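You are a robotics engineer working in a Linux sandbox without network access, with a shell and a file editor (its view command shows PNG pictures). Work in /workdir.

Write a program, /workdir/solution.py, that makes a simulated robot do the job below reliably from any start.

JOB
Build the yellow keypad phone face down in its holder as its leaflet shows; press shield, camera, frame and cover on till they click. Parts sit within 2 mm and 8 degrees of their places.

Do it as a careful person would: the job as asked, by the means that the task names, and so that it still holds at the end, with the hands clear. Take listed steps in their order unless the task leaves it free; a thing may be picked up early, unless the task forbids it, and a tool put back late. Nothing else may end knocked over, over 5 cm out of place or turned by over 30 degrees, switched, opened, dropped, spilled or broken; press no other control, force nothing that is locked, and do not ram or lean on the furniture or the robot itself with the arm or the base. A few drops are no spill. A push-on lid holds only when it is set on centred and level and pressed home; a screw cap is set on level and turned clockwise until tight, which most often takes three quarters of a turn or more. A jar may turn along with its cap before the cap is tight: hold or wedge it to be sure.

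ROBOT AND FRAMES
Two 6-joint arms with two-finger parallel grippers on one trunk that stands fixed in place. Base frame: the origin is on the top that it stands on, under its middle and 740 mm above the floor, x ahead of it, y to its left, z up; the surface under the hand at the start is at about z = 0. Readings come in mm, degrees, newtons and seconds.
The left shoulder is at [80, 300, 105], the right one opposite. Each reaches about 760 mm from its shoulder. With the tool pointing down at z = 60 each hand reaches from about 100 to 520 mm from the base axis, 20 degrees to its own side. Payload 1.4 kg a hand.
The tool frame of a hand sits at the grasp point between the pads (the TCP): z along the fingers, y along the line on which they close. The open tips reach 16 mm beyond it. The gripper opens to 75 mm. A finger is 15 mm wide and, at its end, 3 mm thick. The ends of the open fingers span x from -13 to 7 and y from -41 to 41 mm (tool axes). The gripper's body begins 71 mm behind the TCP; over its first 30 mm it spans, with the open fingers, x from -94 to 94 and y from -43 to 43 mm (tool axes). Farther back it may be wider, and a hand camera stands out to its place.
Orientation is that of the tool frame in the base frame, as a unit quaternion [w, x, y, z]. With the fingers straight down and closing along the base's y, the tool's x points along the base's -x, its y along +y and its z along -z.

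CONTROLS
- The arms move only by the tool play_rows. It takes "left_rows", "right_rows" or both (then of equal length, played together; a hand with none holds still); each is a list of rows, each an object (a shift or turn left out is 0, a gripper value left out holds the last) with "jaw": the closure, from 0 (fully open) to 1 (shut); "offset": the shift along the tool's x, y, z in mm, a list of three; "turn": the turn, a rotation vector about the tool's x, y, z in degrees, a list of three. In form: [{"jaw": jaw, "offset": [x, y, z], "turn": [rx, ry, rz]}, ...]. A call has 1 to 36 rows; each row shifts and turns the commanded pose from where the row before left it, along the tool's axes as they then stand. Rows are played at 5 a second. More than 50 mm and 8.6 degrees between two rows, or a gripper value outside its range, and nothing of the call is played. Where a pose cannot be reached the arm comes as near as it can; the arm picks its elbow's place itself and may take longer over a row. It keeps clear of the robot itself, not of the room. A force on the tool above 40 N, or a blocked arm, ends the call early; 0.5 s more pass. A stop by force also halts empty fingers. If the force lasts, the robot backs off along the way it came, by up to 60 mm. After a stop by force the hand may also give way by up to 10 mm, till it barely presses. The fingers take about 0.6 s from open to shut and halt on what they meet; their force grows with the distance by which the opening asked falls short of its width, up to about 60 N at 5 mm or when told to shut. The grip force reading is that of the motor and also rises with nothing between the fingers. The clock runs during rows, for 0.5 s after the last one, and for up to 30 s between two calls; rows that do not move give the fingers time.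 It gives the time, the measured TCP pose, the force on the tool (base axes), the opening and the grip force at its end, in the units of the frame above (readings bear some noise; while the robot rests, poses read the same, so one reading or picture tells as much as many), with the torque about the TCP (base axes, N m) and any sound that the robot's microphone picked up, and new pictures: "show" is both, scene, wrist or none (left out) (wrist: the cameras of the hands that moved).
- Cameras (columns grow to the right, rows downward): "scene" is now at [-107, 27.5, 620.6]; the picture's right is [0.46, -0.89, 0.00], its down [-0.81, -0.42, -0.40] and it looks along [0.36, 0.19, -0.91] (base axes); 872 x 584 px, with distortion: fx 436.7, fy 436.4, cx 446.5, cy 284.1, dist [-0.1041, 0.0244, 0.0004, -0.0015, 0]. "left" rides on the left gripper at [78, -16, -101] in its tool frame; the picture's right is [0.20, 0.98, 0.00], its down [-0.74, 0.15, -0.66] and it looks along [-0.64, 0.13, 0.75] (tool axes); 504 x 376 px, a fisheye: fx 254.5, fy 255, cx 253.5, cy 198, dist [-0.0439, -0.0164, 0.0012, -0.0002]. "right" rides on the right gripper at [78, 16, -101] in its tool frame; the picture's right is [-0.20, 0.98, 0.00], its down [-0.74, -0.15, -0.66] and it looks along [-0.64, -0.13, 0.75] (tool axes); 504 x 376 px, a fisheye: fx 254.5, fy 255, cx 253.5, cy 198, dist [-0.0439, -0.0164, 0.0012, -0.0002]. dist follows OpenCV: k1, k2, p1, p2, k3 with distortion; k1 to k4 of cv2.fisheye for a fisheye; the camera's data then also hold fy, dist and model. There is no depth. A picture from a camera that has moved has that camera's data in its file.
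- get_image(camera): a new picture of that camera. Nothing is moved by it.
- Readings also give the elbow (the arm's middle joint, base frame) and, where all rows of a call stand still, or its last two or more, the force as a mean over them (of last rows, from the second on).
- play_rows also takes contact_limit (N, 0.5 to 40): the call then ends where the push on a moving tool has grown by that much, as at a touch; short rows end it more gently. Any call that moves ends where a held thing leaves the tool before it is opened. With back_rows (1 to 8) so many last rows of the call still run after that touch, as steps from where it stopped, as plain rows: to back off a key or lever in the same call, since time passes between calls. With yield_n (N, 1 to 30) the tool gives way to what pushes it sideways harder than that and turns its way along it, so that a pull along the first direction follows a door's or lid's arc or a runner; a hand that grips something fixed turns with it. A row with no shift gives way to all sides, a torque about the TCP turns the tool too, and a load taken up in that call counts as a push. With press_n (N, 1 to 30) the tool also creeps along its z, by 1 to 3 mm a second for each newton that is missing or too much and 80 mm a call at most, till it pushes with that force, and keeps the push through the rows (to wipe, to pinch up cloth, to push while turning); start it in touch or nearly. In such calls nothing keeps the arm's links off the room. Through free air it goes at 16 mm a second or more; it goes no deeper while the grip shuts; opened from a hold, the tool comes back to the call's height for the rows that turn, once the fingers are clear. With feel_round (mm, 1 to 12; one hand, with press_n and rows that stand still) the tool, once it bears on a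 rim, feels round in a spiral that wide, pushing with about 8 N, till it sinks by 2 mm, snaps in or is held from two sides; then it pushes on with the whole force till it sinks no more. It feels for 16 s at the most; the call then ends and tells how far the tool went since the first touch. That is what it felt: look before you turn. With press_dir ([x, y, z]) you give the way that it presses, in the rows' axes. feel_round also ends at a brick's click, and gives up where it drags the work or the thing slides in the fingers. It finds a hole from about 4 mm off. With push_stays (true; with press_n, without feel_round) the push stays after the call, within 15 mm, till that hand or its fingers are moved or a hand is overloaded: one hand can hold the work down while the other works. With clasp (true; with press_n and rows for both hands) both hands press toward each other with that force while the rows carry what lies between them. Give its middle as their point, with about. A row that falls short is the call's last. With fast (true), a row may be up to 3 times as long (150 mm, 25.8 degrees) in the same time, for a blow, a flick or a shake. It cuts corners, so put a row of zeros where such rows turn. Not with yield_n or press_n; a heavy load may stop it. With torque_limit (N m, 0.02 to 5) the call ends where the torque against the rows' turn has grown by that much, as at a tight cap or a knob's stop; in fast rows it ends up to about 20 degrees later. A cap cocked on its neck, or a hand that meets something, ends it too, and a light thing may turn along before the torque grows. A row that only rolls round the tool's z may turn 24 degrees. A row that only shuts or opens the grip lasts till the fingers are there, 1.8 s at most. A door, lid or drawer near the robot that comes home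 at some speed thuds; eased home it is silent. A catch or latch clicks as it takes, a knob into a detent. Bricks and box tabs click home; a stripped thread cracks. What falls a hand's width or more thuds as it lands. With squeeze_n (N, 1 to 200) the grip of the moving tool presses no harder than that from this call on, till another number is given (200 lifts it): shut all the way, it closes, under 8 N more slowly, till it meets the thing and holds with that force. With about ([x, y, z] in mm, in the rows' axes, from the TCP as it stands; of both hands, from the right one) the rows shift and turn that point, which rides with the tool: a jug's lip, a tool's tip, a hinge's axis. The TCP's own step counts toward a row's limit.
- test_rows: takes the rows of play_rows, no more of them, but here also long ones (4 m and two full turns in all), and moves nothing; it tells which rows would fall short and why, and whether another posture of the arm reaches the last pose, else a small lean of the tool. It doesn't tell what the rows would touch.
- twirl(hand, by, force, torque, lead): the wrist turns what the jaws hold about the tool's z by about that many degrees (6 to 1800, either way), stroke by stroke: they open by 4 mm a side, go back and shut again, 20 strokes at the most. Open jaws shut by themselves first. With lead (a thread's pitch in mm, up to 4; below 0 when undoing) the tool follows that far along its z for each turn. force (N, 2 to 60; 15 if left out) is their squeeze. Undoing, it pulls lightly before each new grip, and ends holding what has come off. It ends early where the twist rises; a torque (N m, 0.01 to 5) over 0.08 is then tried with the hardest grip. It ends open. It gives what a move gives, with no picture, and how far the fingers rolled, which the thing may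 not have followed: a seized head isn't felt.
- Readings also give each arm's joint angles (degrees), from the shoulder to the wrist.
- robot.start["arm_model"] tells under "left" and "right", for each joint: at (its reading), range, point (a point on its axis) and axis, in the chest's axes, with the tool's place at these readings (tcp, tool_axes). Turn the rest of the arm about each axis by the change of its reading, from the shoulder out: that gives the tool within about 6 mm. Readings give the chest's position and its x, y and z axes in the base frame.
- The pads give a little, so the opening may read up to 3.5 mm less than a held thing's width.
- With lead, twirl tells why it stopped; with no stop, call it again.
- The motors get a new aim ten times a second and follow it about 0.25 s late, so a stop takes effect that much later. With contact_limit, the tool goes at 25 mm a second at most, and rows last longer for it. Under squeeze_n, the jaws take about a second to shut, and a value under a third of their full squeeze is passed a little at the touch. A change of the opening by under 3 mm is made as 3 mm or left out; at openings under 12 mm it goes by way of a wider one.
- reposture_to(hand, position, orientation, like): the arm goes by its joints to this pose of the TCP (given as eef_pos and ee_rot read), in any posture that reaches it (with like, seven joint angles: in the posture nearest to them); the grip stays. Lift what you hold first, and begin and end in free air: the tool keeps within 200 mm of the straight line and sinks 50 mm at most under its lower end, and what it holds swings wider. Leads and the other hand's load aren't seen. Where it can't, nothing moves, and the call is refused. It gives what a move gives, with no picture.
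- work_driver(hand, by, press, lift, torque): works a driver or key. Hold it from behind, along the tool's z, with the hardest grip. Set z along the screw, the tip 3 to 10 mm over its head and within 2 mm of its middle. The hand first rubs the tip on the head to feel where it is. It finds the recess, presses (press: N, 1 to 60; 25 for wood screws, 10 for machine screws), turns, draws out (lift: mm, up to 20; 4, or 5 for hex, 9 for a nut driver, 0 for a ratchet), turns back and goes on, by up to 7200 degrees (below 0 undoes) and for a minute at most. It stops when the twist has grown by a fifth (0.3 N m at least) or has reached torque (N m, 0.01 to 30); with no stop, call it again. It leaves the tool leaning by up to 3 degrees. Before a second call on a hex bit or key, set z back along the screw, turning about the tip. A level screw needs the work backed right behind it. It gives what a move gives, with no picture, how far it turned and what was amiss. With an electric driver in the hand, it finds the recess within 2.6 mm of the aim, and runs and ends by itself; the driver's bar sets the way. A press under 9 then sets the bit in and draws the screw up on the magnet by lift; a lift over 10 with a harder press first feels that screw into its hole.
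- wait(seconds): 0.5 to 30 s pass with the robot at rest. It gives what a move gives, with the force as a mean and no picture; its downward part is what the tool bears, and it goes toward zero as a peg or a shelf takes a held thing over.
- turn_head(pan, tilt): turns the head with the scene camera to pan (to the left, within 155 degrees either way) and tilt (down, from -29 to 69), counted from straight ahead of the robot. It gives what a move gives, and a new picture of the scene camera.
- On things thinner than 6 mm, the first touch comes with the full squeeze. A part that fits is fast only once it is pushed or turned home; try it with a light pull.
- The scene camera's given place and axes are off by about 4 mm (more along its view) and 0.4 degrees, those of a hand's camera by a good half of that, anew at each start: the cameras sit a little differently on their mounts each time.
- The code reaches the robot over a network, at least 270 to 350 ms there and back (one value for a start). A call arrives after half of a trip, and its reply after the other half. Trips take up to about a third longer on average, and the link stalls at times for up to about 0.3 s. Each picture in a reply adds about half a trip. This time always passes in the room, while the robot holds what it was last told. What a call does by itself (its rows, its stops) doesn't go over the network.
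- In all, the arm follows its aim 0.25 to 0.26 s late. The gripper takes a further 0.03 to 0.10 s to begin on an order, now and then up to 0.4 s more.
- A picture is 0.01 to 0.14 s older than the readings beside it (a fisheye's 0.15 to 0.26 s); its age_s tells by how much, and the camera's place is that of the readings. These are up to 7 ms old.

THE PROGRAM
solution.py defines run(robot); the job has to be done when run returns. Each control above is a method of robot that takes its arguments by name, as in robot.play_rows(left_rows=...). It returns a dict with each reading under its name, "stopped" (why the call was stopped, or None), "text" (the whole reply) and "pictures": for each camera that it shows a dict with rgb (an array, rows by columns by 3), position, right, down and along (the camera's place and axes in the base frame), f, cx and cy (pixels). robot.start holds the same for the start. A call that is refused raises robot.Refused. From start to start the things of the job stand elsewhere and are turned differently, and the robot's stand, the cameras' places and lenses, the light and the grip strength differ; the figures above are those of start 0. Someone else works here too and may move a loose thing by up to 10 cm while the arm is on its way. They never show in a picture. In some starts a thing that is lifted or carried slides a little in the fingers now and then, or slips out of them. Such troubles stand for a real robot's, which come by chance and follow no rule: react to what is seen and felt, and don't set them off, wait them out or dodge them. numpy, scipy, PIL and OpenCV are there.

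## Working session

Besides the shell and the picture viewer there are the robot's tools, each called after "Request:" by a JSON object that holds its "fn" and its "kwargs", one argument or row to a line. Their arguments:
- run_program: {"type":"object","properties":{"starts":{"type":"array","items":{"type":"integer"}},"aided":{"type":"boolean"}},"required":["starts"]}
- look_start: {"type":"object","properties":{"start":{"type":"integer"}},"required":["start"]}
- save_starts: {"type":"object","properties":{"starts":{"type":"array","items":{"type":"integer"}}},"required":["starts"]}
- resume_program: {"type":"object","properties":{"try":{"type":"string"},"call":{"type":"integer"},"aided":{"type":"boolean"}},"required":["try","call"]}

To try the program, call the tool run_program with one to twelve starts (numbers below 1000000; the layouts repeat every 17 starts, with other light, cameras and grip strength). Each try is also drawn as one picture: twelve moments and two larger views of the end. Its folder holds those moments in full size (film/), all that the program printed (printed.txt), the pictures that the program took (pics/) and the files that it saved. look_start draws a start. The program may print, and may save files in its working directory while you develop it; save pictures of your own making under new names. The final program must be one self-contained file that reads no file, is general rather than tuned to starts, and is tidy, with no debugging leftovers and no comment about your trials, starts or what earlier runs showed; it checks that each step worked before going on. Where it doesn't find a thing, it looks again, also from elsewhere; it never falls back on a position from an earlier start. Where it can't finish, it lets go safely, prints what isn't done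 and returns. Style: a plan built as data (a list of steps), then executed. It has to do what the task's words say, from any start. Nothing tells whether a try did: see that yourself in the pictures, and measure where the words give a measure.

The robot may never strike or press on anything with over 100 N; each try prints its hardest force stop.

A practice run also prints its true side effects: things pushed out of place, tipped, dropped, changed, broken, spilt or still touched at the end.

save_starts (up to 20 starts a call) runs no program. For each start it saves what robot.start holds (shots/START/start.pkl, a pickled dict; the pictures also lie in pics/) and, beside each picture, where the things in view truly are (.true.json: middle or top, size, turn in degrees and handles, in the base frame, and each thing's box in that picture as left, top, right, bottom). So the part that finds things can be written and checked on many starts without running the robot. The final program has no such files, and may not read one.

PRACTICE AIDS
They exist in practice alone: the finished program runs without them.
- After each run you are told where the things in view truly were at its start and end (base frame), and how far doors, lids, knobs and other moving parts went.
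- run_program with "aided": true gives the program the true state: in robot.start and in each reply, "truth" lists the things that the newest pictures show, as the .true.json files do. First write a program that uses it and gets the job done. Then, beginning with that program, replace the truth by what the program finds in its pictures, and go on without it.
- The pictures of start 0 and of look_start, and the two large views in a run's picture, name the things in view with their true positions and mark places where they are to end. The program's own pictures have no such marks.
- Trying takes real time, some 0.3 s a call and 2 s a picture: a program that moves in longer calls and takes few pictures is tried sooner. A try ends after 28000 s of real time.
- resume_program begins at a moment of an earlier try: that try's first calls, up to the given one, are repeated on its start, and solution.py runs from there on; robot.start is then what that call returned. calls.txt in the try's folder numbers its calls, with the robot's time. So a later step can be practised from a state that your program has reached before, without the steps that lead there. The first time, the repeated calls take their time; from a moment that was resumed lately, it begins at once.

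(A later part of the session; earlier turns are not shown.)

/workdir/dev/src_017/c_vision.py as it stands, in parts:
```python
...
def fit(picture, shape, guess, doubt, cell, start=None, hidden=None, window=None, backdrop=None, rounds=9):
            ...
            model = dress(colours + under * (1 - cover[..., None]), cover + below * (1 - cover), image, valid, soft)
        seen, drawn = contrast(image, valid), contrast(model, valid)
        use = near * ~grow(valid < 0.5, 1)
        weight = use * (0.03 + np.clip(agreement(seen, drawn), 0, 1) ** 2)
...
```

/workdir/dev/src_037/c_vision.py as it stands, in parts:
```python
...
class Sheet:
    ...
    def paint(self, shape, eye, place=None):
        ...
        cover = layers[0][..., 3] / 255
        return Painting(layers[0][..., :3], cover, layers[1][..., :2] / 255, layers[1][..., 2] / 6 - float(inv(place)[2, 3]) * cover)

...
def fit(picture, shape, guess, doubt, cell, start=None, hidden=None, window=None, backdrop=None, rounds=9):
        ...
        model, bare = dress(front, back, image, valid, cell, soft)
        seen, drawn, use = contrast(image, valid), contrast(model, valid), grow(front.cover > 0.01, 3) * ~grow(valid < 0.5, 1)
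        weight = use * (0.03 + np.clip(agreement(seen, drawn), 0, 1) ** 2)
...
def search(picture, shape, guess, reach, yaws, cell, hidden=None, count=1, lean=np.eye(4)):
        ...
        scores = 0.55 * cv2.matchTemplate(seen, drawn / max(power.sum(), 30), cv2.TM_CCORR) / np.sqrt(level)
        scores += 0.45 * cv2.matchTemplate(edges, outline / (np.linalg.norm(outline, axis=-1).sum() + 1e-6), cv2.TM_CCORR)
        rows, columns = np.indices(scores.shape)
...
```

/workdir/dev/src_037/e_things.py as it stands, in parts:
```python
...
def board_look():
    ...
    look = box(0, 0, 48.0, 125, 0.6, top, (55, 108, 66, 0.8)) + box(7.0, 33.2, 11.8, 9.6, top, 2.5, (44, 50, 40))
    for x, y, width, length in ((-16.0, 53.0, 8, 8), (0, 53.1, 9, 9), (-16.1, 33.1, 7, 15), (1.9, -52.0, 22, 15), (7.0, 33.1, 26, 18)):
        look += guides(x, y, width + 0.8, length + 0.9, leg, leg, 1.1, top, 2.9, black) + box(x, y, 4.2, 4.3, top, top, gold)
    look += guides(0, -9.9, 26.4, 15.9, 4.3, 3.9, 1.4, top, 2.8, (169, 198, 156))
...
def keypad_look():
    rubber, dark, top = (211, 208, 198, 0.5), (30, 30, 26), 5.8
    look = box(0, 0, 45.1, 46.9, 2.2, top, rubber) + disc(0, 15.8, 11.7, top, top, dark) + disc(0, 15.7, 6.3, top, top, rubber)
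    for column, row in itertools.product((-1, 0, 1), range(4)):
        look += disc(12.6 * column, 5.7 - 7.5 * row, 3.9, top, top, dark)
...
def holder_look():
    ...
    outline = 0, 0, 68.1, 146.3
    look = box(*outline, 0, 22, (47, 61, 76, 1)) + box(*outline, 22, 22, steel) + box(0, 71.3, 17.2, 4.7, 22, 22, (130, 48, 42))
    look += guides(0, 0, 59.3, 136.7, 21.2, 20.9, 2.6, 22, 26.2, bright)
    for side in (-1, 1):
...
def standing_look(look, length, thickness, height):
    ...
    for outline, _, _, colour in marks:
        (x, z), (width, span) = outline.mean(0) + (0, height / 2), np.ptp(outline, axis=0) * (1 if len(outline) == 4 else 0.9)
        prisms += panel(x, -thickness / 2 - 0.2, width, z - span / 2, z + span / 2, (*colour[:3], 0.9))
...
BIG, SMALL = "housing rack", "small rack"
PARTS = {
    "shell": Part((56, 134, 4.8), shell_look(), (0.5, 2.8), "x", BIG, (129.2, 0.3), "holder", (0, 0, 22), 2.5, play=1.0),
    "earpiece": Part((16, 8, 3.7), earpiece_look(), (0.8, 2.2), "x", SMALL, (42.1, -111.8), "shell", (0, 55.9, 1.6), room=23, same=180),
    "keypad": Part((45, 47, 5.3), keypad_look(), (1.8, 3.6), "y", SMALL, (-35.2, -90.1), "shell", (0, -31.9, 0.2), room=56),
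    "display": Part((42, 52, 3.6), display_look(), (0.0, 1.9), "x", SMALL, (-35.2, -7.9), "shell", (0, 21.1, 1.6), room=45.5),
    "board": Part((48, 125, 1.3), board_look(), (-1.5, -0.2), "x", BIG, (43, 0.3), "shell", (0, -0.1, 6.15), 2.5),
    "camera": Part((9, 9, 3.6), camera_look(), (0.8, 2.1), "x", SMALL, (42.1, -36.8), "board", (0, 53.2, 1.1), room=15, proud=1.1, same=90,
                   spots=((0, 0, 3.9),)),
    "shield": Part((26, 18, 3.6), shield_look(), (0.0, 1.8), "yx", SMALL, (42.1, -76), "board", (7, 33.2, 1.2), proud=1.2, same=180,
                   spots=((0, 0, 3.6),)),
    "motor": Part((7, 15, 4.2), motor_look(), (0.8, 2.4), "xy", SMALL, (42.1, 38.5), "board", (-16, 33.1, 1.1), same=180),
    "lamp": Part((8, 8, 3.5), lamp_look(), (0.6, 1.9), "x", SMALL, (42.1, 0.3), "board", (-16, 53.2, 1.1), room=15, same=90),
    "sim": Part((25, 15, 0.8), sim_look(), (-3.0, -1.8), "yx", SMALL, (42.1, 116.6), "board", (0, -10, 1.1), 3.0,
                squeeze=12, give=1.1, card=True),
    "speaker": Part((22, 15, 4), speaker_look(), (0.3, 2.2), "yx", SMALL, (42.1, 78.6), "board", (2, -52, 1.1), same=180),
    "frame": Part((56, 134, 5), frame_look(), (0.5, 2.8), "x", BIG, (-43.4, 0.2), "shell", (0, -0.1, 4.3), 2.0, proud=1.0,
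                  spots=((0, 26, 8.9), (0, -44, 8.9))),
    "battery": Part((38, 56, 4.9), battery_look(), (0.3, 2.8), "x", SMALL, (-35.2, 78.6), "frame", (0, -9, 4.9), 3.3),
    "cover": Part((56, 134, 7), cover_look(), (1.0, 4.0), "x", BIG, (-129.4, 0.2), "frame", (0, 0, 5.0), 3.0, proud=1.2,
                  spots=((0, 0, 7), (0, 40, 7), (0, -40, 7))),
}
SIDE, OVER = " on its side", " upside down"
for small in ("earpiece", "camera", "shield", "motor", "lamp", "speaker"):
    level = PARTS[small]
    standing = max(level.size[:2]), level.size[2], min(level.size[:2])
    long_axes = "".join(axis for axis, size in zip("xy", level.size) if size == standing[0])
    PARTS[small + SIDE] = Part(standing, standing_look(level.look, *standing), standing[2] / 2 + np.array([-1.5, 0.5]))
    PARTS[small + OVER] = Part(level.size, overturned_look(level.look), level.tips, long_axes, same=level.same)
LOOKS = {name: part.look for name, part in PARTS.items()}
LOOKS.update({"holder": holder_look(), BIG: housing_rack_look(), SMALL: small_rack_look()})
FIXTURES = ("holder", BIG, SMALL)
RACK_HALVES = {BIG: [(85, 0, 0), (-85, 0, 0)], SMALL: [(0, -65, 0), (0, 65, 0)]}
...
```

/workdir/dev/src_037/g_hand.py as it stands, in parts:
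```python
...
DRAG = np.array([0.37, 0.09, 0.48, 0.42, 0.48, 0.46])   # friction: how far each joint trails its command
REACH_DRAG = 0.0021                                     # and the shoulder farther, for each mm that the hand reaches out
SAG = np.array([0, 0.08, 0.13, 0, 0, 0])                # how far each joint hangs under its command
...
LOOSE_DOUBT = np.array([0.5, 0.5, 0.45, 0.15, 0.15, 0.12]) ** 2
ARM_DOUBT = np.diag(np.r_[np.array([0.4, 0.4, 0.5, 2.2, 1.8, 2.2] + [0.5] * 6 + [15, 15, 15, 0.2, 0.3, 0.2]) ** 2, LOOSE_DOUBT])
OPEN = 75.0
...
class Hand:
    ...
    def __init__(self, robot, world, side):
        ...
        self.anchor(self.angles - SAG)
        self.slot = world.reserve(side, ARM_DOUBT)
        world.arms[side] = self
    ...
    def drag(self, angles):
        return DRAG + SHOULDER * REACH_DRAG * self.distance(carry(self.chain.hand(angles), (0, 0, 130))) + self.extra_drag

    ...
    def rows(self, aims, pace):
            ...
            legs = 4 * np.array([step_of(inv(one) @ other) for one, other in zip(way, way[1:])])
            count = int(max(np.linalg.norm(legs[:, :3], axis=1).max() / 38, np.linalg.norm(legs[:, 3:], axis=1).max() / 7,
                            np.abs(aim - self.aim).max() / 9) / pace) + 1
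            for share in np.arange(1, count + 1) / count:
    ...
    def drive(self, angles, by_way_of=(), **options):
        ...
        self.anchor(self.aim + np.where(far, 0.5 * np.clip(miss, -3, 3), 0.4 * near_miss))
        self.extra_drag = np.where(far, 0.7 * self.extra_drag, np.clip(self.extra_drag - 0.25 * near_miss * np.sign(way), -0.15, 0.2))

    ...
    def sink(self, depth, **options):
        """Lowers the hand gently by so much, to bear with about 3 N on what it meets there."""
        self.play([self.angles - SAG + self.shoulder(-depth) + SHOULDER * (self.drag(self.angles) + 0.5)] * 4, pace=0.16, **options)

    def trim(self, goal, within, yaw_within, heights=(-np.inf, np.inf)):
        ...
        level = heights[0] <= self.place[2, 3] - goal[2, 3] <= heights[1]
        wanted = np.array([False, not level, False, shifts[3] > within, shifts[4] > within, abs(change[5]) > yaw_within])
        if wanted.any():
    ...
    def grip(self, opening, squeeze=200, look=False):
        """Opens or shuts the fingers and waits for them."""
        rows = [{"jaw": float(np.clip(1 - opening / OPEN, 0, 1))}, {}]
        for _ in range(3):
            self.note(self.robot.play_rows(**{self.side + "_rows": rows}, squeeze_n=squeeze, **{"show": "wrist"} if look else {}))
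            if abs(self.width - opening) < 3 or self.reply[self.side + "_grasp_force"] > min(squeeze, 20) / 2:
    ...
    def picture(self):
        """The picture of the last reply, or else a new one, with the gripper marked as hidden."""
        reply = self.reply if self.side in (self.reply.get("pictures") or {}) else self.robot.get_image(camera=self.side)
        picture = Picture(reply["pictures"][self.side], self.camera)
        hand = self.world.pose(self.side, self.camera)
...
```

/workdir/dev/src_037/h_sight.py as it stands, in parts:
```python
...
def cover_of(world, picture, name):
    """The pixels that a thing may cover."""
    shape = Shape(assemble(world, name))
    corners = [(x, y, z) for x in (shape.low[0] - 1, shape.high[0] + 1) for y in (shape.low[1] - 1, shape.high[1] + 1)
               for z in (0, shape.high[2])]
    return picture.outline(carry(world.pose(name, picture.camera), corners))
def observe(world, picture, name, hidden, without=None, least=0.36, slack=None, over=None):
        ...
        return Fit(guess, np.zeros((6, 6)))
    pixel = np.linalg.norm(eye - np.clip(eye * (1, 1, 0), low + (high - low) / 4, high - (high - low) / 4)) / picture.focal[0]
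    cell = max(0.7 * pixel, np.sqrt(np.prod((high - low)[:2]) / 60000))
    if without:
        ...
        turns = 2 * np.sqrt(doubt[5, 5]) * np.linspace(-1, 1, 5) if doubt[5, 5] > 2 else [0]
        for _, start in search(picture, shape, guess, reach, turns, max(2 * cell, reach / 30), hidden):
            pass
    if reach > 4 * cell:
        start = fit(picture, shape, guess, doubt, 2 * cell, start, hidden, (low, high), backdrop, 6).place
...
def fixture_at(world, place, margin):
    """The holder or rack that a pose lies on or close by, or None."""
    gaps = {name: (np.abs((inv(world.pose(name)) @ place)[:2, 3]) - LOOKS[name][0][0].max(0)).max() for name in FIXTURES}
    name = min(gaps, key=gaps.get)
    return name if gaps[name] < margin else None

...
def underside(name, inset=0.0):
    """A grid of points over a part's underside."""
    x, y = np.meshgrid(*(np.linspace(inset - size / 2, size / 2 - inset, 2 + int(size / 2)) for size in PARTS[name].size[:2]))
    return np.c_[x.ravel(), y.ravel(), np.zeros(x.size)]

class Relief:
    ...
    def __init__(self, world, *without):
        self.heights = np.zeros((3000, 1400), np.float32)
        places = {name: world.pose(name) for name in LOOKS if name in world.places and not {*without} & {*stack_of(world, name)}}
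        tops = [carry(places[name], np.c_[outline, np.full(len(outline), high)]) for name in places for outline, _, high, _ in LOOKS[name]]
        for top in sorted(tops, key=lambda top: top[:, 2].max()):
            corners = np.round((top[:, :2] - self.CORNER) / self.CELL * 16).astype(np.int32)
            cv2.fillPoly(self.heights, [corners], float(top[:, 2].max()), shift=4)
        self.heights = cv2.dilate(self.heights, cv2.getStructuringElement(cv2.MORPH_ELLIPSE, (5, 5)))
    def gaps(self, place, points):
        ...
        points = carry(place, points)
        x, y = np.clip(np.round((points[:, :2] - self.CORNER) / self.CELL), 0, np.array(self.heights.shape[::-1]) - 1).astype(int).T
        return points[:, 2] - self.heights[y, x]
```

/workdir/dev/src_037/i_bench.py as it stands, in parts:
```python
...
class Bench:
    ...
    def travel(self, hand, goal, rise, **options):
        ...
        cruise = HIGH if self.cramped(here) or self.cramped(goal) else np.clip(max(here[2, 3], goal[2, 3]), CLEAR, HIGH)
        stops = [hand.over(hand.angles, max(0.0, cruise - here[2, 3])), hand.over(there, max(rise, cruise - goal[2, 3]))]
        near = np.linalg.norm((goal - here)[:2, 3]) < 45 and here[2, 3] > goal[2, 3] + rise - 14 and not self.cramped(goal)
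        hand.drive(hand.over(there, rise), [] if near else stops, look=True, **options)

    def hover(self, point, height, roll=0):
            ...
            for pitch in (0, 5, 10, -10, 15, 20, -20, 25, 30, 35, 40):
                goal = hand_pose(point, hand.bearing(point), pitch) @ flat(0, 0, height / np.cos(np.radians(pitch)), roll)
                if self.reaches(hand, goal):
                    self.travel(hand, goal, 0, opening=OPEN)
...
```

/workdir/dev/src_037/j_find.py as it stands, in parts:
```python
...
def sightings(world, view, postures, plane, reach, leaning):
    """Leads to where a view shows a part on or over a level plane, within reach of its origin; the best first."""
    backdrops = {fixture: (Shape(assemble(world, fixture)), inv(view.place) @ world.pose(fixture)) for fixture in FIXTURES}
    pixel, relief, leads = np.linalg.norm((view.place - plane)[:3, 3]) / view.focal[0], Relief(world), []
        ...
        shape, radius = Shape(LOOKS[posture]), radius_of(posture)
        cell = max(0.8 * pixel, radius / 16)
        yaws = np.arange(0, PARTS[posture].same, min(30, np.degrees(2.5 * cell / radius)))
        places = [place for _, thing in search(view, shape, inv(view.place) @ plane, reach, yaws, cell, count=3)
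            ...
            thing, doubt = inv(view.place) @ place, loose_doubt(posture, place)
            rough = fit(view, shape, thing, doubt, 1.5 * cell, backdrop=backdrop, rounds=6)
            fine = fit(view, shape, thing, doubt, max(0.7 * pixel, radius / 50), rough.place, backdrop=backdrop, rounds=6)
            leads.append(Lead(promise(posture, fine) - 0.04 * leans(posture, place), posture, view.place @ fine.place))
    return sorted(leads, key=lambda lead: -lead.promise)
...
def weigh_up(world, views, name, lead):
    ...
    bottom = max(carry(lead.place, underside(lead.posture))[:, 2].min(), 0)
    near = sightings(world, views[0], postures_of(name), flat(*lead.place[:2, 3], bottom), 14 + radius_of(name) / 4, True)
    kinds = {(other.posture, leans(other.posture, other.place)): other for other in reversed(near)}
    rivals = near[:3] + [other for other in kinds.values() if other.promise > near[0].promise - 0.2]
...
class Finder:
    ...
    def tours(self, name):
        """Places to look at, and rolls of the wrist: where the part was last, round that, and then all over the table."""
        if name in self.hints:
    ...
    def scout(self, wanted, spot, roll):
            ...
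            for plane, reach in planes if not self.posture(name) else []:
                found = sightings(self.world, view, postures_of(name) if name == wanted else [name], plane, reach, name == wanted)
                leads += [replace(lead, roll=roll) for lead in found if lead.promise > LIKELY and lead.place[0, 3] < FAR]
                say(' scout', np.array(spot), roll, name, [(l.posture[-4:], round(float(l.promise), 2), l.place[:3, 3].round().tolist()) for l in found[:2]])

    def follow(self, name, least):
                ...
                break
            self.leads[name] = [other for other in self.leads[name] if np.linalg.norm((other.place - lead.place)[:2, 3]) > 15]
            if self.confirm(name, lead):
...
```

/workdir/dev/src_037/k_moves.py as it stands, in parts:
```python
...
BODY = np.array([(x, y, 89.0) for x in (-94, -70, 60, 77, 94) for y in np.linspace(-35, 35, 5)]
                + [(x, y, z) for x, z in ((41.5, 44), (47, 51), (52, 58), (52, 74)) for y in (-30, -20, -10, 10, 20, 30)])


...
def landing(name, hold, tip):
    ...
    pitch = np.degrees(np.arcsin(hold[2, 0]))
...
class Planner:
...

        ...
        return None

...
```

```bash
cd /workdir/dev; cat > e_tmp.py <<'EOF'
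from ed import *
sub('c_vision.py',
'''        return Painting(layers[0][..., :3], cover, layers[1][..., :2] / 255, layers[1][..., 2] / 6 - float(inv(place)[2, 3]) * cover)''',
'''        heights = layers[1][..., 2] / 6 - float(inv(place)[2, 3]) * cover
        return Painting(layers[0][..., :3], cover, layers[1][..., :2] / 255, heights)''',
'''        seen, drawn, use = contrast(image, valid), contrast(model, valid), grow(front.cover > 0.01, 3) * ~grow(valid < 0.5, 1)''',
'''        seen, drawn = contrast(image, valid), contrast(model, valid)
        use = grow(front.cover > 0.01, 3) * ~grow(valid < 0.5, 1)''',
'''        scores += 0.45 * cv2.matchTemplate(edges, outline / (np.linalg.norm(outline, axis=-1).sum() + 1e-6), cv2.TM_CCORR)''',
'''        length = np.linalg.norm(outline, axis=-1).sum() + 1e-6
        scores += 0.45 * cv2.matchTemplate(edges, outline / length, cv2.TM_CCORR)''')
sub('e_things.py',
'''    for x, y, width, length in ((-16.0, 53.0, 8, 8), (0, 53.1, 9, 9), (-16.1, 33.1, 7, 15), (1.9, -52.0, 22, 15), (7.0, 33.1, 26, 18)):
        look += guides(x, y, width + 0.8, length + 0.9, leg, leg, 1.1, top, 2.9, black) + box(x, y, 4.2, 4.3, top, top, gold)''',
'''    seats = (-16.0, 53.0, 8, 8), (0, 53.1, 9, 9), (-16.1, 33.1, 7, 15), (1.9, -52.0, 22, 15), (7.0, 33.1, 26, 18)
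    for x, y, width, length in seats:
        look += guides(x, y, width + 0.8, length + 0.9, leg, leg, 1.1, top, 2.9, black)
        look += box(x, y, 4.2, 4.3, top, top, gold)''',
'''    look = box(0, 0, 45.1, 46.9, 2.2, top, rubber) + disc(0, 15.8, 11.7, top, top, dark) + disc(0, 15.7, 6.3, top, top, rubber)''',
'''    look = box(0, 0, 45.1, 46.9, 2.2, top, rubber)
    look += disc(0, 15.8, 11.7, top, top, dark) + disc(0, 15.7, 6.3, top, top, rubber)''',
'''    look = box(*outline, 0, 22, (47, 61, 76, 1)) + box(*outline, 22, 22, steel) + box(0, 71.3, 17.2, 4.7, 22, 22, (130, 48, 42))''',
'''    look = box(*outline, 0, 22, (47, 61, 76, 1)) + box(*outline, 22, 22, steel)
    look += box(0, 71.3, 17.2, 4.7, 22, 22, (130, 48, 42))''',
'''        (x, z), (width, span) = outline.mean(0) + (0, height / 2), np.ptp(outline, axis=0) * (1 if len(outline) == 4 else 0.9)''',
'''        x, z = outline.mean(0) + (0, height / 2)
        width, span = np.ptp(outline, axis=0) * (1 if len(outline) == 4 else 0.9)''')
between('e_things.py','PARTS = {\n','SIDE, OVER =','''PARTS = {
    "shell": Part((56, 134, 4.8), shell_look(), (0.5, 2.8), "x", BIG, (129.2, 0.3),
                  "holder", (0, 0, 22), depth=2.5, play=1.0),
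    "earpiece": Part((16, 8, 3.7), earpiece_look(), (0.8, 2.2), "x", SMALL, (42.1, -111.8),
                     "shell", (0, 55.9, 1.6), room=23, same=180),
    "keypad": Part((45, 47, 5.3), keypad_look(), (1.8, 3.6), "y", SMALL, (-35.2, -90.1),
                   "shell", (0, -31.9, 0.2), room=56),
    "display": Part((42, 52, 3.6), display_look(), (0.0, 1.9), "x", SMALL, (-35.2, -7.9),
                    "shell", (0, 21.1, 1.6), room=45.5),
    "board": Part((48, 125, 1.3), board_look(), (-1.5, -0.2), "x", BIG, (43, 0.3),
                  "shell", (0, -0.1, 6.15), depth=2.5),
    "camera": Part((9, 9, 3.6), camera_look(), (0.8, 2.1), "x", SMALL, (42.1, -36.8),
                   "board", (0, 53.2, 1.1), room=15, proud=1.1, same=90, spots=((0, 0, 3.9),)),
    "shield": Part((26, 18, 3.6), shield_look(), (0.0, 1.8), "yx", SMALL, (42.1, -76),
                   "board", (7, 33.2, 1.2), proud=1.2, same=180, spots=((0, 0, 3.6),)),
    "motor": Part((7, 15, 4.2), motor_look(), (0.8, 2.4), "xy", SMALL, (42.1, 38.5),
                  "board", (-16, 33.1, 1.1), same=180),
    "lamp": Part((8, 8, 3.5), lamp_look(), (0.6, 1.9), "x", SMALL, (42.1, 0.3),
                 "board", (-16, 53.2, 1.1), room=15, same=90),
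    "sim": Part((25, 15, 0.8), sim_look(), (-3.0, -1.8), "yx", SMALL, (42.1, 116.6),
                "board", (0, -10, 1.1), depth=3.0, squeeze=12, give=1.1, card=True),
    "speaker": Part((22, 15, 4), speaker_look(), (0.3, 2.2), "yx", SMALL, (42.1, 78.6),
                    "board", (2, -52, 1.1), same=180),
    "frame": Part((56, 134, 5), frame_look(), (0.5, 2.8), "x", BIG, (-43.4, 0.2),
                  "shell", (0, -0.1, 4.3), depth=2.0, proud=1.0, spots=((0, 26, 8.9), (0, -44, 8.9))),
    "battery": Part((38, 56, 4.9), battery_look(), (0.3, 2.8), "x", SMALL, (-35.2, 78.6),
                    "frame", (0, -9, 4.9), depth=3.3),
    "cover": Part((56, 134, 7), cover_look(), (1.0, 4.0), "x", BIG, (-129.4, 0.2),
                  "frame", (0, 0, 5.0), depth=3.0, proud=1.2, spots=((0, 0, 7), (0, 40, 7), (0, -40, 7))),
}
''')
sub('g_hand.py',
'''# and the shoulder farther, for each mm that the hand reaches out''','''# and the shoulder farther, for each mm of the hand's reach''',
'''ARM_DOUBT = np.diag(np.r_[np.array([0.4, 0.4, 0.5, 2.2, 1.8, 2.2] + [0.5] * 6 + [15, 15, 15, 0.2, 0.3, 0.2]) ** 2, LOOSE_DOUBT])''',
'''LASTING_DOUBT = np.array([0.4, 0.4, 0.5, 2.2, 1.8, 2.2] + [0.5] * 6 + [15, 15, 15, 0.2, 0.3, 0.2]) ** 2''',
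'''world.reserve(side, ARM_DOUBT)''','''world.reserve(side, np.diag(np.r_[LASTING_DOUBT, LOOSE_DOUBT]))''',
'''        return DRAG + SHOULDER * REACH_DRAG * self.distance(carry(self.chain.hand(angles), (0, 0, 130))) + self.extra_drag''',
'''        reach = self.distance(carry(self.chain.hand(angles), (0, 0, 130)))
        return DRAG + SHOULDER * REACH_DRAG * reach + self.extra_drag''',
'''            count = int(max(np.linalg.norm(legs[:, :3], axis=1).max() / 38, np.linalg.norm(legs[:, 3:], axis=1).max() / 7,
                            np.abs(aim - self.aim).max() / 9) / pace) + 1''',
'''            length, angle = np.linalg.norm(legs.reshape(-1, 2, 3), axis=2).max(0)
            count = int(max(length / 38, angle / 7, np.abs(aim - self.aim).max() / 9) / pace) + 1''',
'''        self.extra_drag = np.where(far, 0.7 * self.extra_drag, np.clip(self.extra_drag - 0.25 * near_miss * np.sign(way), -0.15, 0.2))''',
'''        learnt = np.clip(self.extra_drag - 0.25 * near_miss * np.sign(way), -0.15, 0.2)
        self.extra_drag = np.where(far, 0.7 * self.extra_drag, learnt)''',
'''        self.play([self.angles - SAG + self.shoulder(-depth) + SHOULDER * (self.drag(self.angles) + 0.5)] * 4, pace=0.16, **options)''',
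'''        aim = self.angles - SAG + self.shoulder(-depth) + SHOULDER * (self.drag(self.angles) + 0.5)
        self.play([aim] * 4, pace=0.16, **options)''',
'''        wanted = np.array([False, not level, False, shifts[3] > within, shifts[4] > within, abs(change[5]) > yaw_within])''',
'''        wanted = np.array([False, not level, False, *(shifts[3:5] > within), abs(change[5]) > yaw_within])''',
'''        rows = [{"jaw": float(np.clip(1 - opening / OPEN, 0, 1))}, {}]
        for _ in range(3):
            self.note(self.robot.play_rows(**{self.side + "_rows": rows}, squeeze_n=squeeze, **{"show": "wrist"} if look else {}))''',
'''        rows, show = [{"jaw": float(np.clip(1 - opening / OPEN, 0, 1))}, {}], {"show": "wrist"} if look else {}
        for _ in range(3):
            self.note(self.robot.play_rows(**{self.side + "_rows": rows}, squeeze_n=squeeze, **show))''',
'''        reply = self.reply if self.side in (self.reply.get("pictures") or {}) else self.robot.get_image(camera=self.side)
''','''        shown = self.side in (self.reply.get("pictures") or {})
        reply = self.reply if shown else self.robot.get_image(camera=self.side)
''')
sub('h_sight.py',
'''    pixel = np.linalg.norm(eye - np.clip(eye * (1, 1, 0), low + (high - low) / 4, high - (high - low) / 4)) / picture.focal[0]
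''','''    nearest = np.clip(eye * (1, 1, 0), low + (high - low) / 4, high - (high - low) / 4)
    pixel = np.linalg.norm(eye - nearest) / picture.focal[0]
''',
'''        for _, start in search(picture, shape, guess, reach, turns, max(2 * cell, reach / 30), hidden):
            pass
''','''        matches = search(picture, shape, guess, reach, turns, max(2 * cell, reach / 30), hidden)
        start = matches[0][1] if matches else guess
''',
'''    gaps = {name: (np.abs((inv(world.pose(name)) @ place)[:2, 3]) - LOOKS[name][0][0].max(0)).max() for name in FIXTURES}
''','''    gaps = {name: (np.abs((inv(world.pose(name)) @ place)[:2, 3]) - LOOKS[name][0][0].max(0)).max()
            for name in FIXTURES}
''',
'''    x, y = np.meshgrid(*(np.linspace(inset - size / 2, size / 2 - inset, 2 + int(size / 2)) for size in PARTS[name].size[:2]))
''','''    halves = np.divide(PARTS[name].size[:2], 2)
    x, y = np.meshgrid(*(np.linspace(inset - half, half - inset, 2 + int(half)) for half in halves))
''',
'''        places = {name: world.pose(name) for name in LOOKS if name in world.places and not {*without} & {*stack_of(world, name)}}
        tops = [carry(places[name], np.c_[outline, np.full(len(outline), high)]) for name in places for outline, _, high, _ in LOOKS[name]]
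''','''        places = {name: world.pose(name) for name in LOOKS
                  if name in world.places and not {*without} & {*stack_of(world, name)}}
        tops = [carry(places[name], np.c_[outline, np.full(len(outline), high)])
                for name in places for outline, _, high, _ in LOOKS[name]]
''',
'''        x, y = np.clip(np.round((points[:, :2] - self.CORNER) / self.CELL), 0, np.array(self.heights.shape[::-1]) - 1).astype(int).T
''','''        cells = np.round((points[:, :2] - self.CORNER) / self.CELL).astype(int)
        x, y = np.clip(cells, 0, np.array(self.heights.shape[::-1]) - 1).T
''')
sub('i_bench.py',
'''        stops = [hand.over(hand.angles, max(0.0, cruise - here[2, 3])), hand.over(there, max(rise, cruise - goal[2, 3]))]
        near = np.linalg.norm((goal - here)[:2, 3]) < 45 and here[2, 3] > goal[2, 3] + rise - 14 and not self.cramped(goal)
        hand.drive(hand.over(there, rise), [] if near else stops, look=True, **options)''',
'''        up = hand.over(hand.angles, max(0.0, cruise - here[2, 3]))
        across = hand.over(there, max(rise, cruise - goal[2, 3]))
        near = np.linalg.norm((goal - here)[:2, 3]) < 45 and here[2, 3] > goal[2, 3] + rise - 14
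        hand.drive(hand.over(there, rise), [] if near and not self.cramped(goal) else [up, across], look=True, **options)''',
'''                goal = hand_pose(point, hand.bearing(point), pitch) @ flat(0, 0, height / np.cos(np.radians(pitch)), roll)
''','''                distance = height / np.cos(np.radians(pitch))
                goal = hand_pose(point, hand.bearing(point), pitch) @ flat(0, 0, distance, roll)
''')
sub('i_bench.py','''        hand.drive(hand.over(there, rise), [] if near and not self.cramped(goal) else [up, across], look=True, **options)''',
'''        stops = [] if near and not self.cramped(goal) else [up, across]
        hand.drive(hand.over(there, rise), stops, look=True, **options)''')
sub('j_find.py',
'''    backdrops = {fixture: (Shape(assemble(world, fixture)), inv(view.place) @ world.pose(fixture)) for fixture in FIXTURES}''',
'''    backdrops = {name: (Shape(assemble(world, name)), inv(view.place) @ world.pose(name)) for name in FIXTURES}''',
'''            rough = fit(view, shape, thing, doubt, 1.5 * cell, backdrop=backdrop, rounds=6)
            fine = fit(view, shape, thing, doubt, max(0.7 * pixel, radius / 50), rough.place, backdrop=backdrop, rounds=6)
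''','''            rough = fit(view, shape, thing, doubt, 1.5 * cell, backdrop=backdrop, rounds=6)
            fine = fit(view, shape, thing, doubt, fine_cell, rough.place, backdrop=backdrop, rounds=6)
''',
'''        cell = max(0.8 * pixel, radius / 16)
''','''        cell, fine_cell = max(0.8 * pixel, radius / 16), max(0.7 * pixel, radius / 50)
''',
'''    near = sightings(world, views[0], postures_of(name), flat(*lead.place[:2, 3], bottom), 14 + radius_of(name) / 4, True)
''','''    plane = flat(*lead.place[:2, 3], bottom)
    near = sightings(world, views[0], postures_of(name), plane, 14 + radius_of(name) / 4, True)
''',
'''"""Places to look at, and rolls of the wrist: where the part was last, round that, and then all over the table."""''',
'''"""Places to look at, with rolls of the wrist: where the part was last, round that, then all over the table."""''',
'''                found = sightings(self.world, view, postures_of(name) if name == wanted else [name], plane, reach, name == wanted)
                leads += [replace(lead, roll=roll) for lead in found if lead.promise > LIKELY and lead.place[0, 3] < FAR]
''','''                postures = postures_of(name) if name == wanted else [name]
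                found = sightings(self.world, view, postures, plane, reach, name == wanted)
                leads += [replace(one, roll=roll) for one in found if one.promise > LIKELY and one.place[0, 3] < FAR]
''',
'''            self.leads[name] = [other for other in self.leads[name] if np.linalg.norm((other.place - lead.place)[:2, 3]) > 15]''',
'''            self.leads[name] = [one for one in self.leads[name] if np.linalg.norm((one.place - lead.place)[:2, 3]) > 15]''')
sub('k_moves.py',
'''                + [(x, y, z) for x, z in ((41.5, 44), (47, 51), (52, 58), (52, 74)) for y in (-30, -20, -10, 10, 20, 30)])''',
'''                + [(x, y, z) for x, z in ((41.5, 44), (47, 51), (52, 58), (52, 74))
                   for y in (-30, -20, -10, 10, 20, 30)])''',
'''"""How a held part leans as it is set down on a rack: tipped on purpose, or else so far that the hand need not lean."""''',
'''"""How a held part leans as it is set down on a rack: tipped on purpose, or so far that the hand need not lean."""''',
'''        self.bench, self.world, self.name, self.part, self.misses = bench, bench.world, name, PARTS[name], misses or Counter()
        self.relief = Relief(bench.world, name, without)
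        corners = np.vstack([carry(self.world.pose(fixture), np.pad(LOOKS[fixture][0][0], ((0, 0), (0, 1)))) for fixture in FIXTURES])
''','''        self.bench, self.world, self.name, self.part = bench, bench.world, name, PARTS[name]
        self.misses, self.relief = misses or Counter(), Relief(bench.world, name, without)
        corners = np.vstack([carry(self.world.pose(fixture), np.pad(LOOKS[fixture][0][0], ((0, 0), (0, 1))))
                             for fixture in FIXTURES])
''',
'''                        berths = [berth for berth in planner.stages() if np.linalg.norm(self.place_of(berth)[:3, 3] - here) > 45]
''','''                        berths = [berth for berth in planner.stages()
                                  if np.linalg.norm(self.place_of(berth)[:3, 3] - here) > 45]
''',
'''                berths += [Berth(other.rack, flat(*spot, yaw)) for yaw in range(0, 360, 45 if small and other.size[0] > 30 else 180)]
        return [berth for berth in berths if self.relief.gaps(self.place_of(berth), underside(self.name, -3)).min() > -1.5]
''','''                yaws = range(0, 360, 45 if small and other.size[0] > 30 else 180)
                berths += [Berth(other.rack, flat(*spot, yaw)) for yaw in yaws]
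        points = underside(self.name, -3)
        return [berth for berth in berths if self.relief.gaps(self.place_of(berth), points).min() > -1.5]
''',
'''"""What a pose of the hand costs: for the wrist's roll, the arm's reach, and the gripper low over unknown ground."""''',
'''"""What a pose of the hand costs: the wrist's roll, the arm's reach, the gripper low over unknown ground."""''',
'''        risk = (outside[:2] * np.interp(z[:2], (60, 100), (0.7, 0.25))).max() + min(outside[2], 50) * np.interp(z[2], (10, 45), (1.5, 0))
''','''        risk = (outside[:2] * np.interp(z[:2], (60, 100), (0.7, 0.25))).max()
        risk += min(outside[2], 50) * np.interp(z[2], (10, 45), (1.5, 0))
''',
'''            holds = {tip: hold for tip, hold in holds.items() if hold[2, 2] > 0.5 and (grasp.final or not (seat or tip))}
''','''            holds = {tip: hold for tip, hold in holds.items()
                     if hold[2, 2] > 0.5 and (grasp.final or not (seat or tip))}
''')
sub('l_parts.py',
'''            if hand.trim(pose((*(jitter or (0, 0)), 0)) @ goal(part.depth), within, np.degrees(2 * within / max(part.size[:2]))):
''','''            twist = np.degrees(2 * within / max(part.size[:2]))
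            if hand.trim(pose((*(jitter or (0, 0)), 0)) @ goal(part.depth), within, twist):
''',
'''        offset = lie[:2, 3] + ray[:2] / ray[2] * (np.clip(lie[2, 3], 0, part.depth + part.proud + 2 * part.card) - lie[2, 3])
''','''        height = np.clip(lie[2, 3], 0, part.depth + part.proud + 2 * part.card)
        offset = lie[:2, 3] + ray[:2] / ray[2] * (height - lie[2, 3])
''',
'''    world, hand, name, berth = bench.world, move.hand, move.name, move.berth

    def goal():
        return world.pose(berth.host) @ berth.place @ landing(name, move.grasp.hold, berth.tip) @ world.pose(hand.side, name)
''','''    world, hand, name, berth = bench.world, move.hand, move.name, move.berth
    place = berth.place @ landing(name, move.grasp.hold, berth.tip)

    def goal():
        return world.pose(berth.host) @ place @ world.pose(hand.side, name)
''',
'''        world.put(name, PARTS[name].host, raised(nearest_seat(world, name), proud[name]), doubt_of(1, 1, 1, *tilt, 2 * tilt.min()))
''','''        seat = raised(nearest_seat(world, name), proud[name])
        world.put(name, PARTS[name].host, seat, doubt_of(1, 1, 1, *tilt, 2 * tilt.min()))
''')
sub('m_job.py',
'''        for _, thing in search(picture, Shape(assemble(world, name)), world.pose(name, "scene"), 460, range(-40, 41, 4), 3.0):
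''','''        shape = Shape(assemble(world, name))
        for _, thing in search(picture, shape, world.pose(name, "scene"), 460, range(-40, 41, 4), 3.0):
''',
'''"""Takes a part a move nearer to its seat, or just to a rack, unless a neighbour has to be moved out of the way first."""''',
'''"""Takes a part a move nearer to its seat, or just to a rack, unless a neighbour has to make room first."""''',
'''"""Presses a part till it clicks. One that does not is taken out, what is beneath it checked, and put in again."""''',
'''"""Presses a part till it clicks. If it does not, it is put in anew, after a check of what is beneath it."""''',
'''        berths = sorted(planner.stages(), key=lambda berth: berth.cost + planner.awkwardness(hand, planner.place_of(berth) @ hold))
''','''        berths = planner.stages()
        berths.sort(key=lambda berth: berth.cost + planner.awkwardness(hand, planner.place_of(berth) @ hold))
''',
'''                posture = self.finder.find(name)
                near = self.at_seat(posture)
''','''                posture = self.finder.find(name)
                if PARTS[name].card and self.world.pose(posture)[2, 3] < 0.6:
                    raise Stuck(f"the {name} lies flat on the bare top, where it cannot be pinched")
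                near = self.at_seat(posture)
''')
EOF
python e_tmp.py && grep -n '.\{121,\}' src/*.py | grep -v "say(" | cut -d/ -f2-; grep -n "def search" -A12 src/c_vision.py; sed -n 305,325p src/c_vision.py; grep -n "ARM_DOUBT" *.py src/*.py | head
```

```text
281:def search(picture, shape, guess, reach, yaws, cell, hidden=None, count=1, lean=np.eye(4)):
282-    """Slides and turns a shape, leaning as given, in the plane of a guess; the best (score, pose) pairs, best first."""
283-    radius = np.hypot(*np.maximum(-shape.low, shape.high)[:2]) + 6 * cell
284-    field = Sheet(np.full(2, -reach - radius), np.full(2, reach + radius), shape.level, cell)
285-    image, valid = field.sample(picture, guess, hidden)
286-    if not valid.any():
287-        return []
288-    seen, edges = contrast(image, valid), grain(image, valid)
289-    energy = (seen * seen).sum(-1) + 0.35
290-    eye = inv(guess)[:3, 3]
291-    soft = max(0.4, SOFT * np.linalg.norm(eye) / picture.focal[0] / cell)
292-    found, tone, core = [], None, (int(0.35 * (shape.high - shape.low)[:2].min() / cell) * 2 + 1,) * 2
293-    for yaw in yaws:
        rows, columns = np.indices(scores.shape)
        if tone is None:
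            meant = cv2.blur(spread(front.colours, inside, soft), core)[patch.size[1] // 2, patch.size[0] // 2]
            tone = 0.4 + 0.6 * tone_of(cv2.blur(image, core), meant)
        scores *= tone[rows + patch.size[1] // 2, columns + patch.size[0] // 2]
        x, y = columns * cell + field.origin[0] - patch.origin[0], rows * cell + field.origin[1] - patch.origin[1]
        scores[np.maximum(np.abs(x), np.abs(y)) > reach] = -1
        for _ in range(count):
            best = np.unravel_index(scores.argmax(), scores.shape)
            found.append((float(scores[best]), guess @ pose((x[best], y[best], 0)) @ posture))
            scores[np.hypot(x - x[best], y - y[best]) < radius / 2] = -1
    distinct = []
    for score, thing in sorted(found, key=lambda pair: -pair[0]):
        if all(np.linalg.norm(thing[:3, 3] - other[:3, 3]) > radius / 2 for _, other in distinct):
            distinct.append((score, thing))
    return distinct[:count]
e_tmp.py:61:'''ARM_DOUBT = np.diag(np.r_[np.array([0.4, 0.4, 0.5, 2.2, 1.8, 2.2] + [0.5] * 6 + [15, 15, 15, 0.2, 0.3, 0.2]) ** 2, LOOSE_DOUBT])''',
e_tmp.py:63:'''world.reserve(side, ARM_DOUBT)''','''world.reserve(side, np.diag(np.r_[LASTING_DOUBT, LOOSE_DOUBT]))''',
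```

```bash
cd /workdir/dev; cat > e_tmp.py <<'EOF'
from ed import *
sub('m_job.py','self.world.pose(posture)[2, 3] < 0.6:','self.world.pose(posture)[2, 3] < 2:',
'''        except (Stuck, Trouble, robot.Refused) as trouble:
''','''        except Exception as trouble:        # whatever it is, the hands still have to let go and get clear
            say(traceback.format_exc())
''')
EOF
python e_tmp.py
cat > mk.sh <<'EOF'
#!/bin/bash
cd /workdir/dev; python - "$@" <<'PY'
import glob,sys
s='\n\n'.join(open(f).read() for f in sorted(glob.glob('src/*.py'))+sys.argv[1:])
if not sys.argv[1:]:
    s=''.join(l for l in s.splitlines(True) if not l.lstrip().startswith('say('))
open('../solution.py','w').write(s)
PY
python -m py_compile ../solution.py
grep -q "^def run" ../solution.py || echo NO RUN; python -m pyflakes ../solution.py 2>/dev/null | head
EOF
./mk.sh; python -m pyflakes --version; wc ../solution.py; grep -n "say\|true(\|err(\|sounds(\|print" ../solution.py; awk 'length>120' ../solution.py | wc -l; python - <<'EOF'
import ast,re
s=open('/workdir/solution.py').read(); t=ast.parse(s)
names=[n.name for n in ast.walk(t) if isinstance(n,(ast.FunctionDef,ast.ClassDef))]+[x.id for n in t.body if isinstance(n,ast.Assign) for tt in n.targets for x in ast.walk(tt) if isinstance(x,ast.Name)]
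print([n for n in set(names) if len(re.findall(r'\b'+n+r'\b',s))<2])
for f in ast.walk(t):
    if isinstance(f,ast.FunctionDef):
        st={x.id for x in ast.walk(f) if isinstance(x,ast.Name) and isinstance(x.ctx,ast.Store)}|{a.arg for a in f.args.args}
        ld={x.id for x in ast.walk(f) if isinstance(x,ast.Name) and isinstance(x.ctx,ast.Load)}
        u=st-ld-{'_','self'}
        if u: print(f.name,u)
import builtins
defined={x.id for x in ast.walk(t) if isinstance(x,ast.Name) and isinstance(x.ctx,ast.Store)}|set(names)|{a.arg for x in ast.walk(t) if isinstance(x,ast.arguments) for a in x.args+x.kwonlyargs+[b for b in (x.vararg,x.kwarg) if b]}|{(a.asname or a.name) for x in ast.walk(t) if isinstance(x,(ast.Import,ast.ImportFrom)) for a in x.names}|{x.name for x in ast.walk(t) if isinstance(x,ast.ExceptHandler)}
print('undefined',{x.id for x in ast.walk(t) if isinstance(x,ast.Name)}-defined-set(dir(builtins)))
EOF
```

```text
  2293  14793 116575 ../solution.py
2291:            print(f"Stopped: {trouble}. Not done:", ", ".join(" ".join(step) for step in PLAN[index:]))
0
[]
scout {'leads'}
undefined set()
python3.13: No module named pyflakes
```

```bash
cd /workdir/dev; ./mk.sh x_dev.py
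```

```text
(no output)
```

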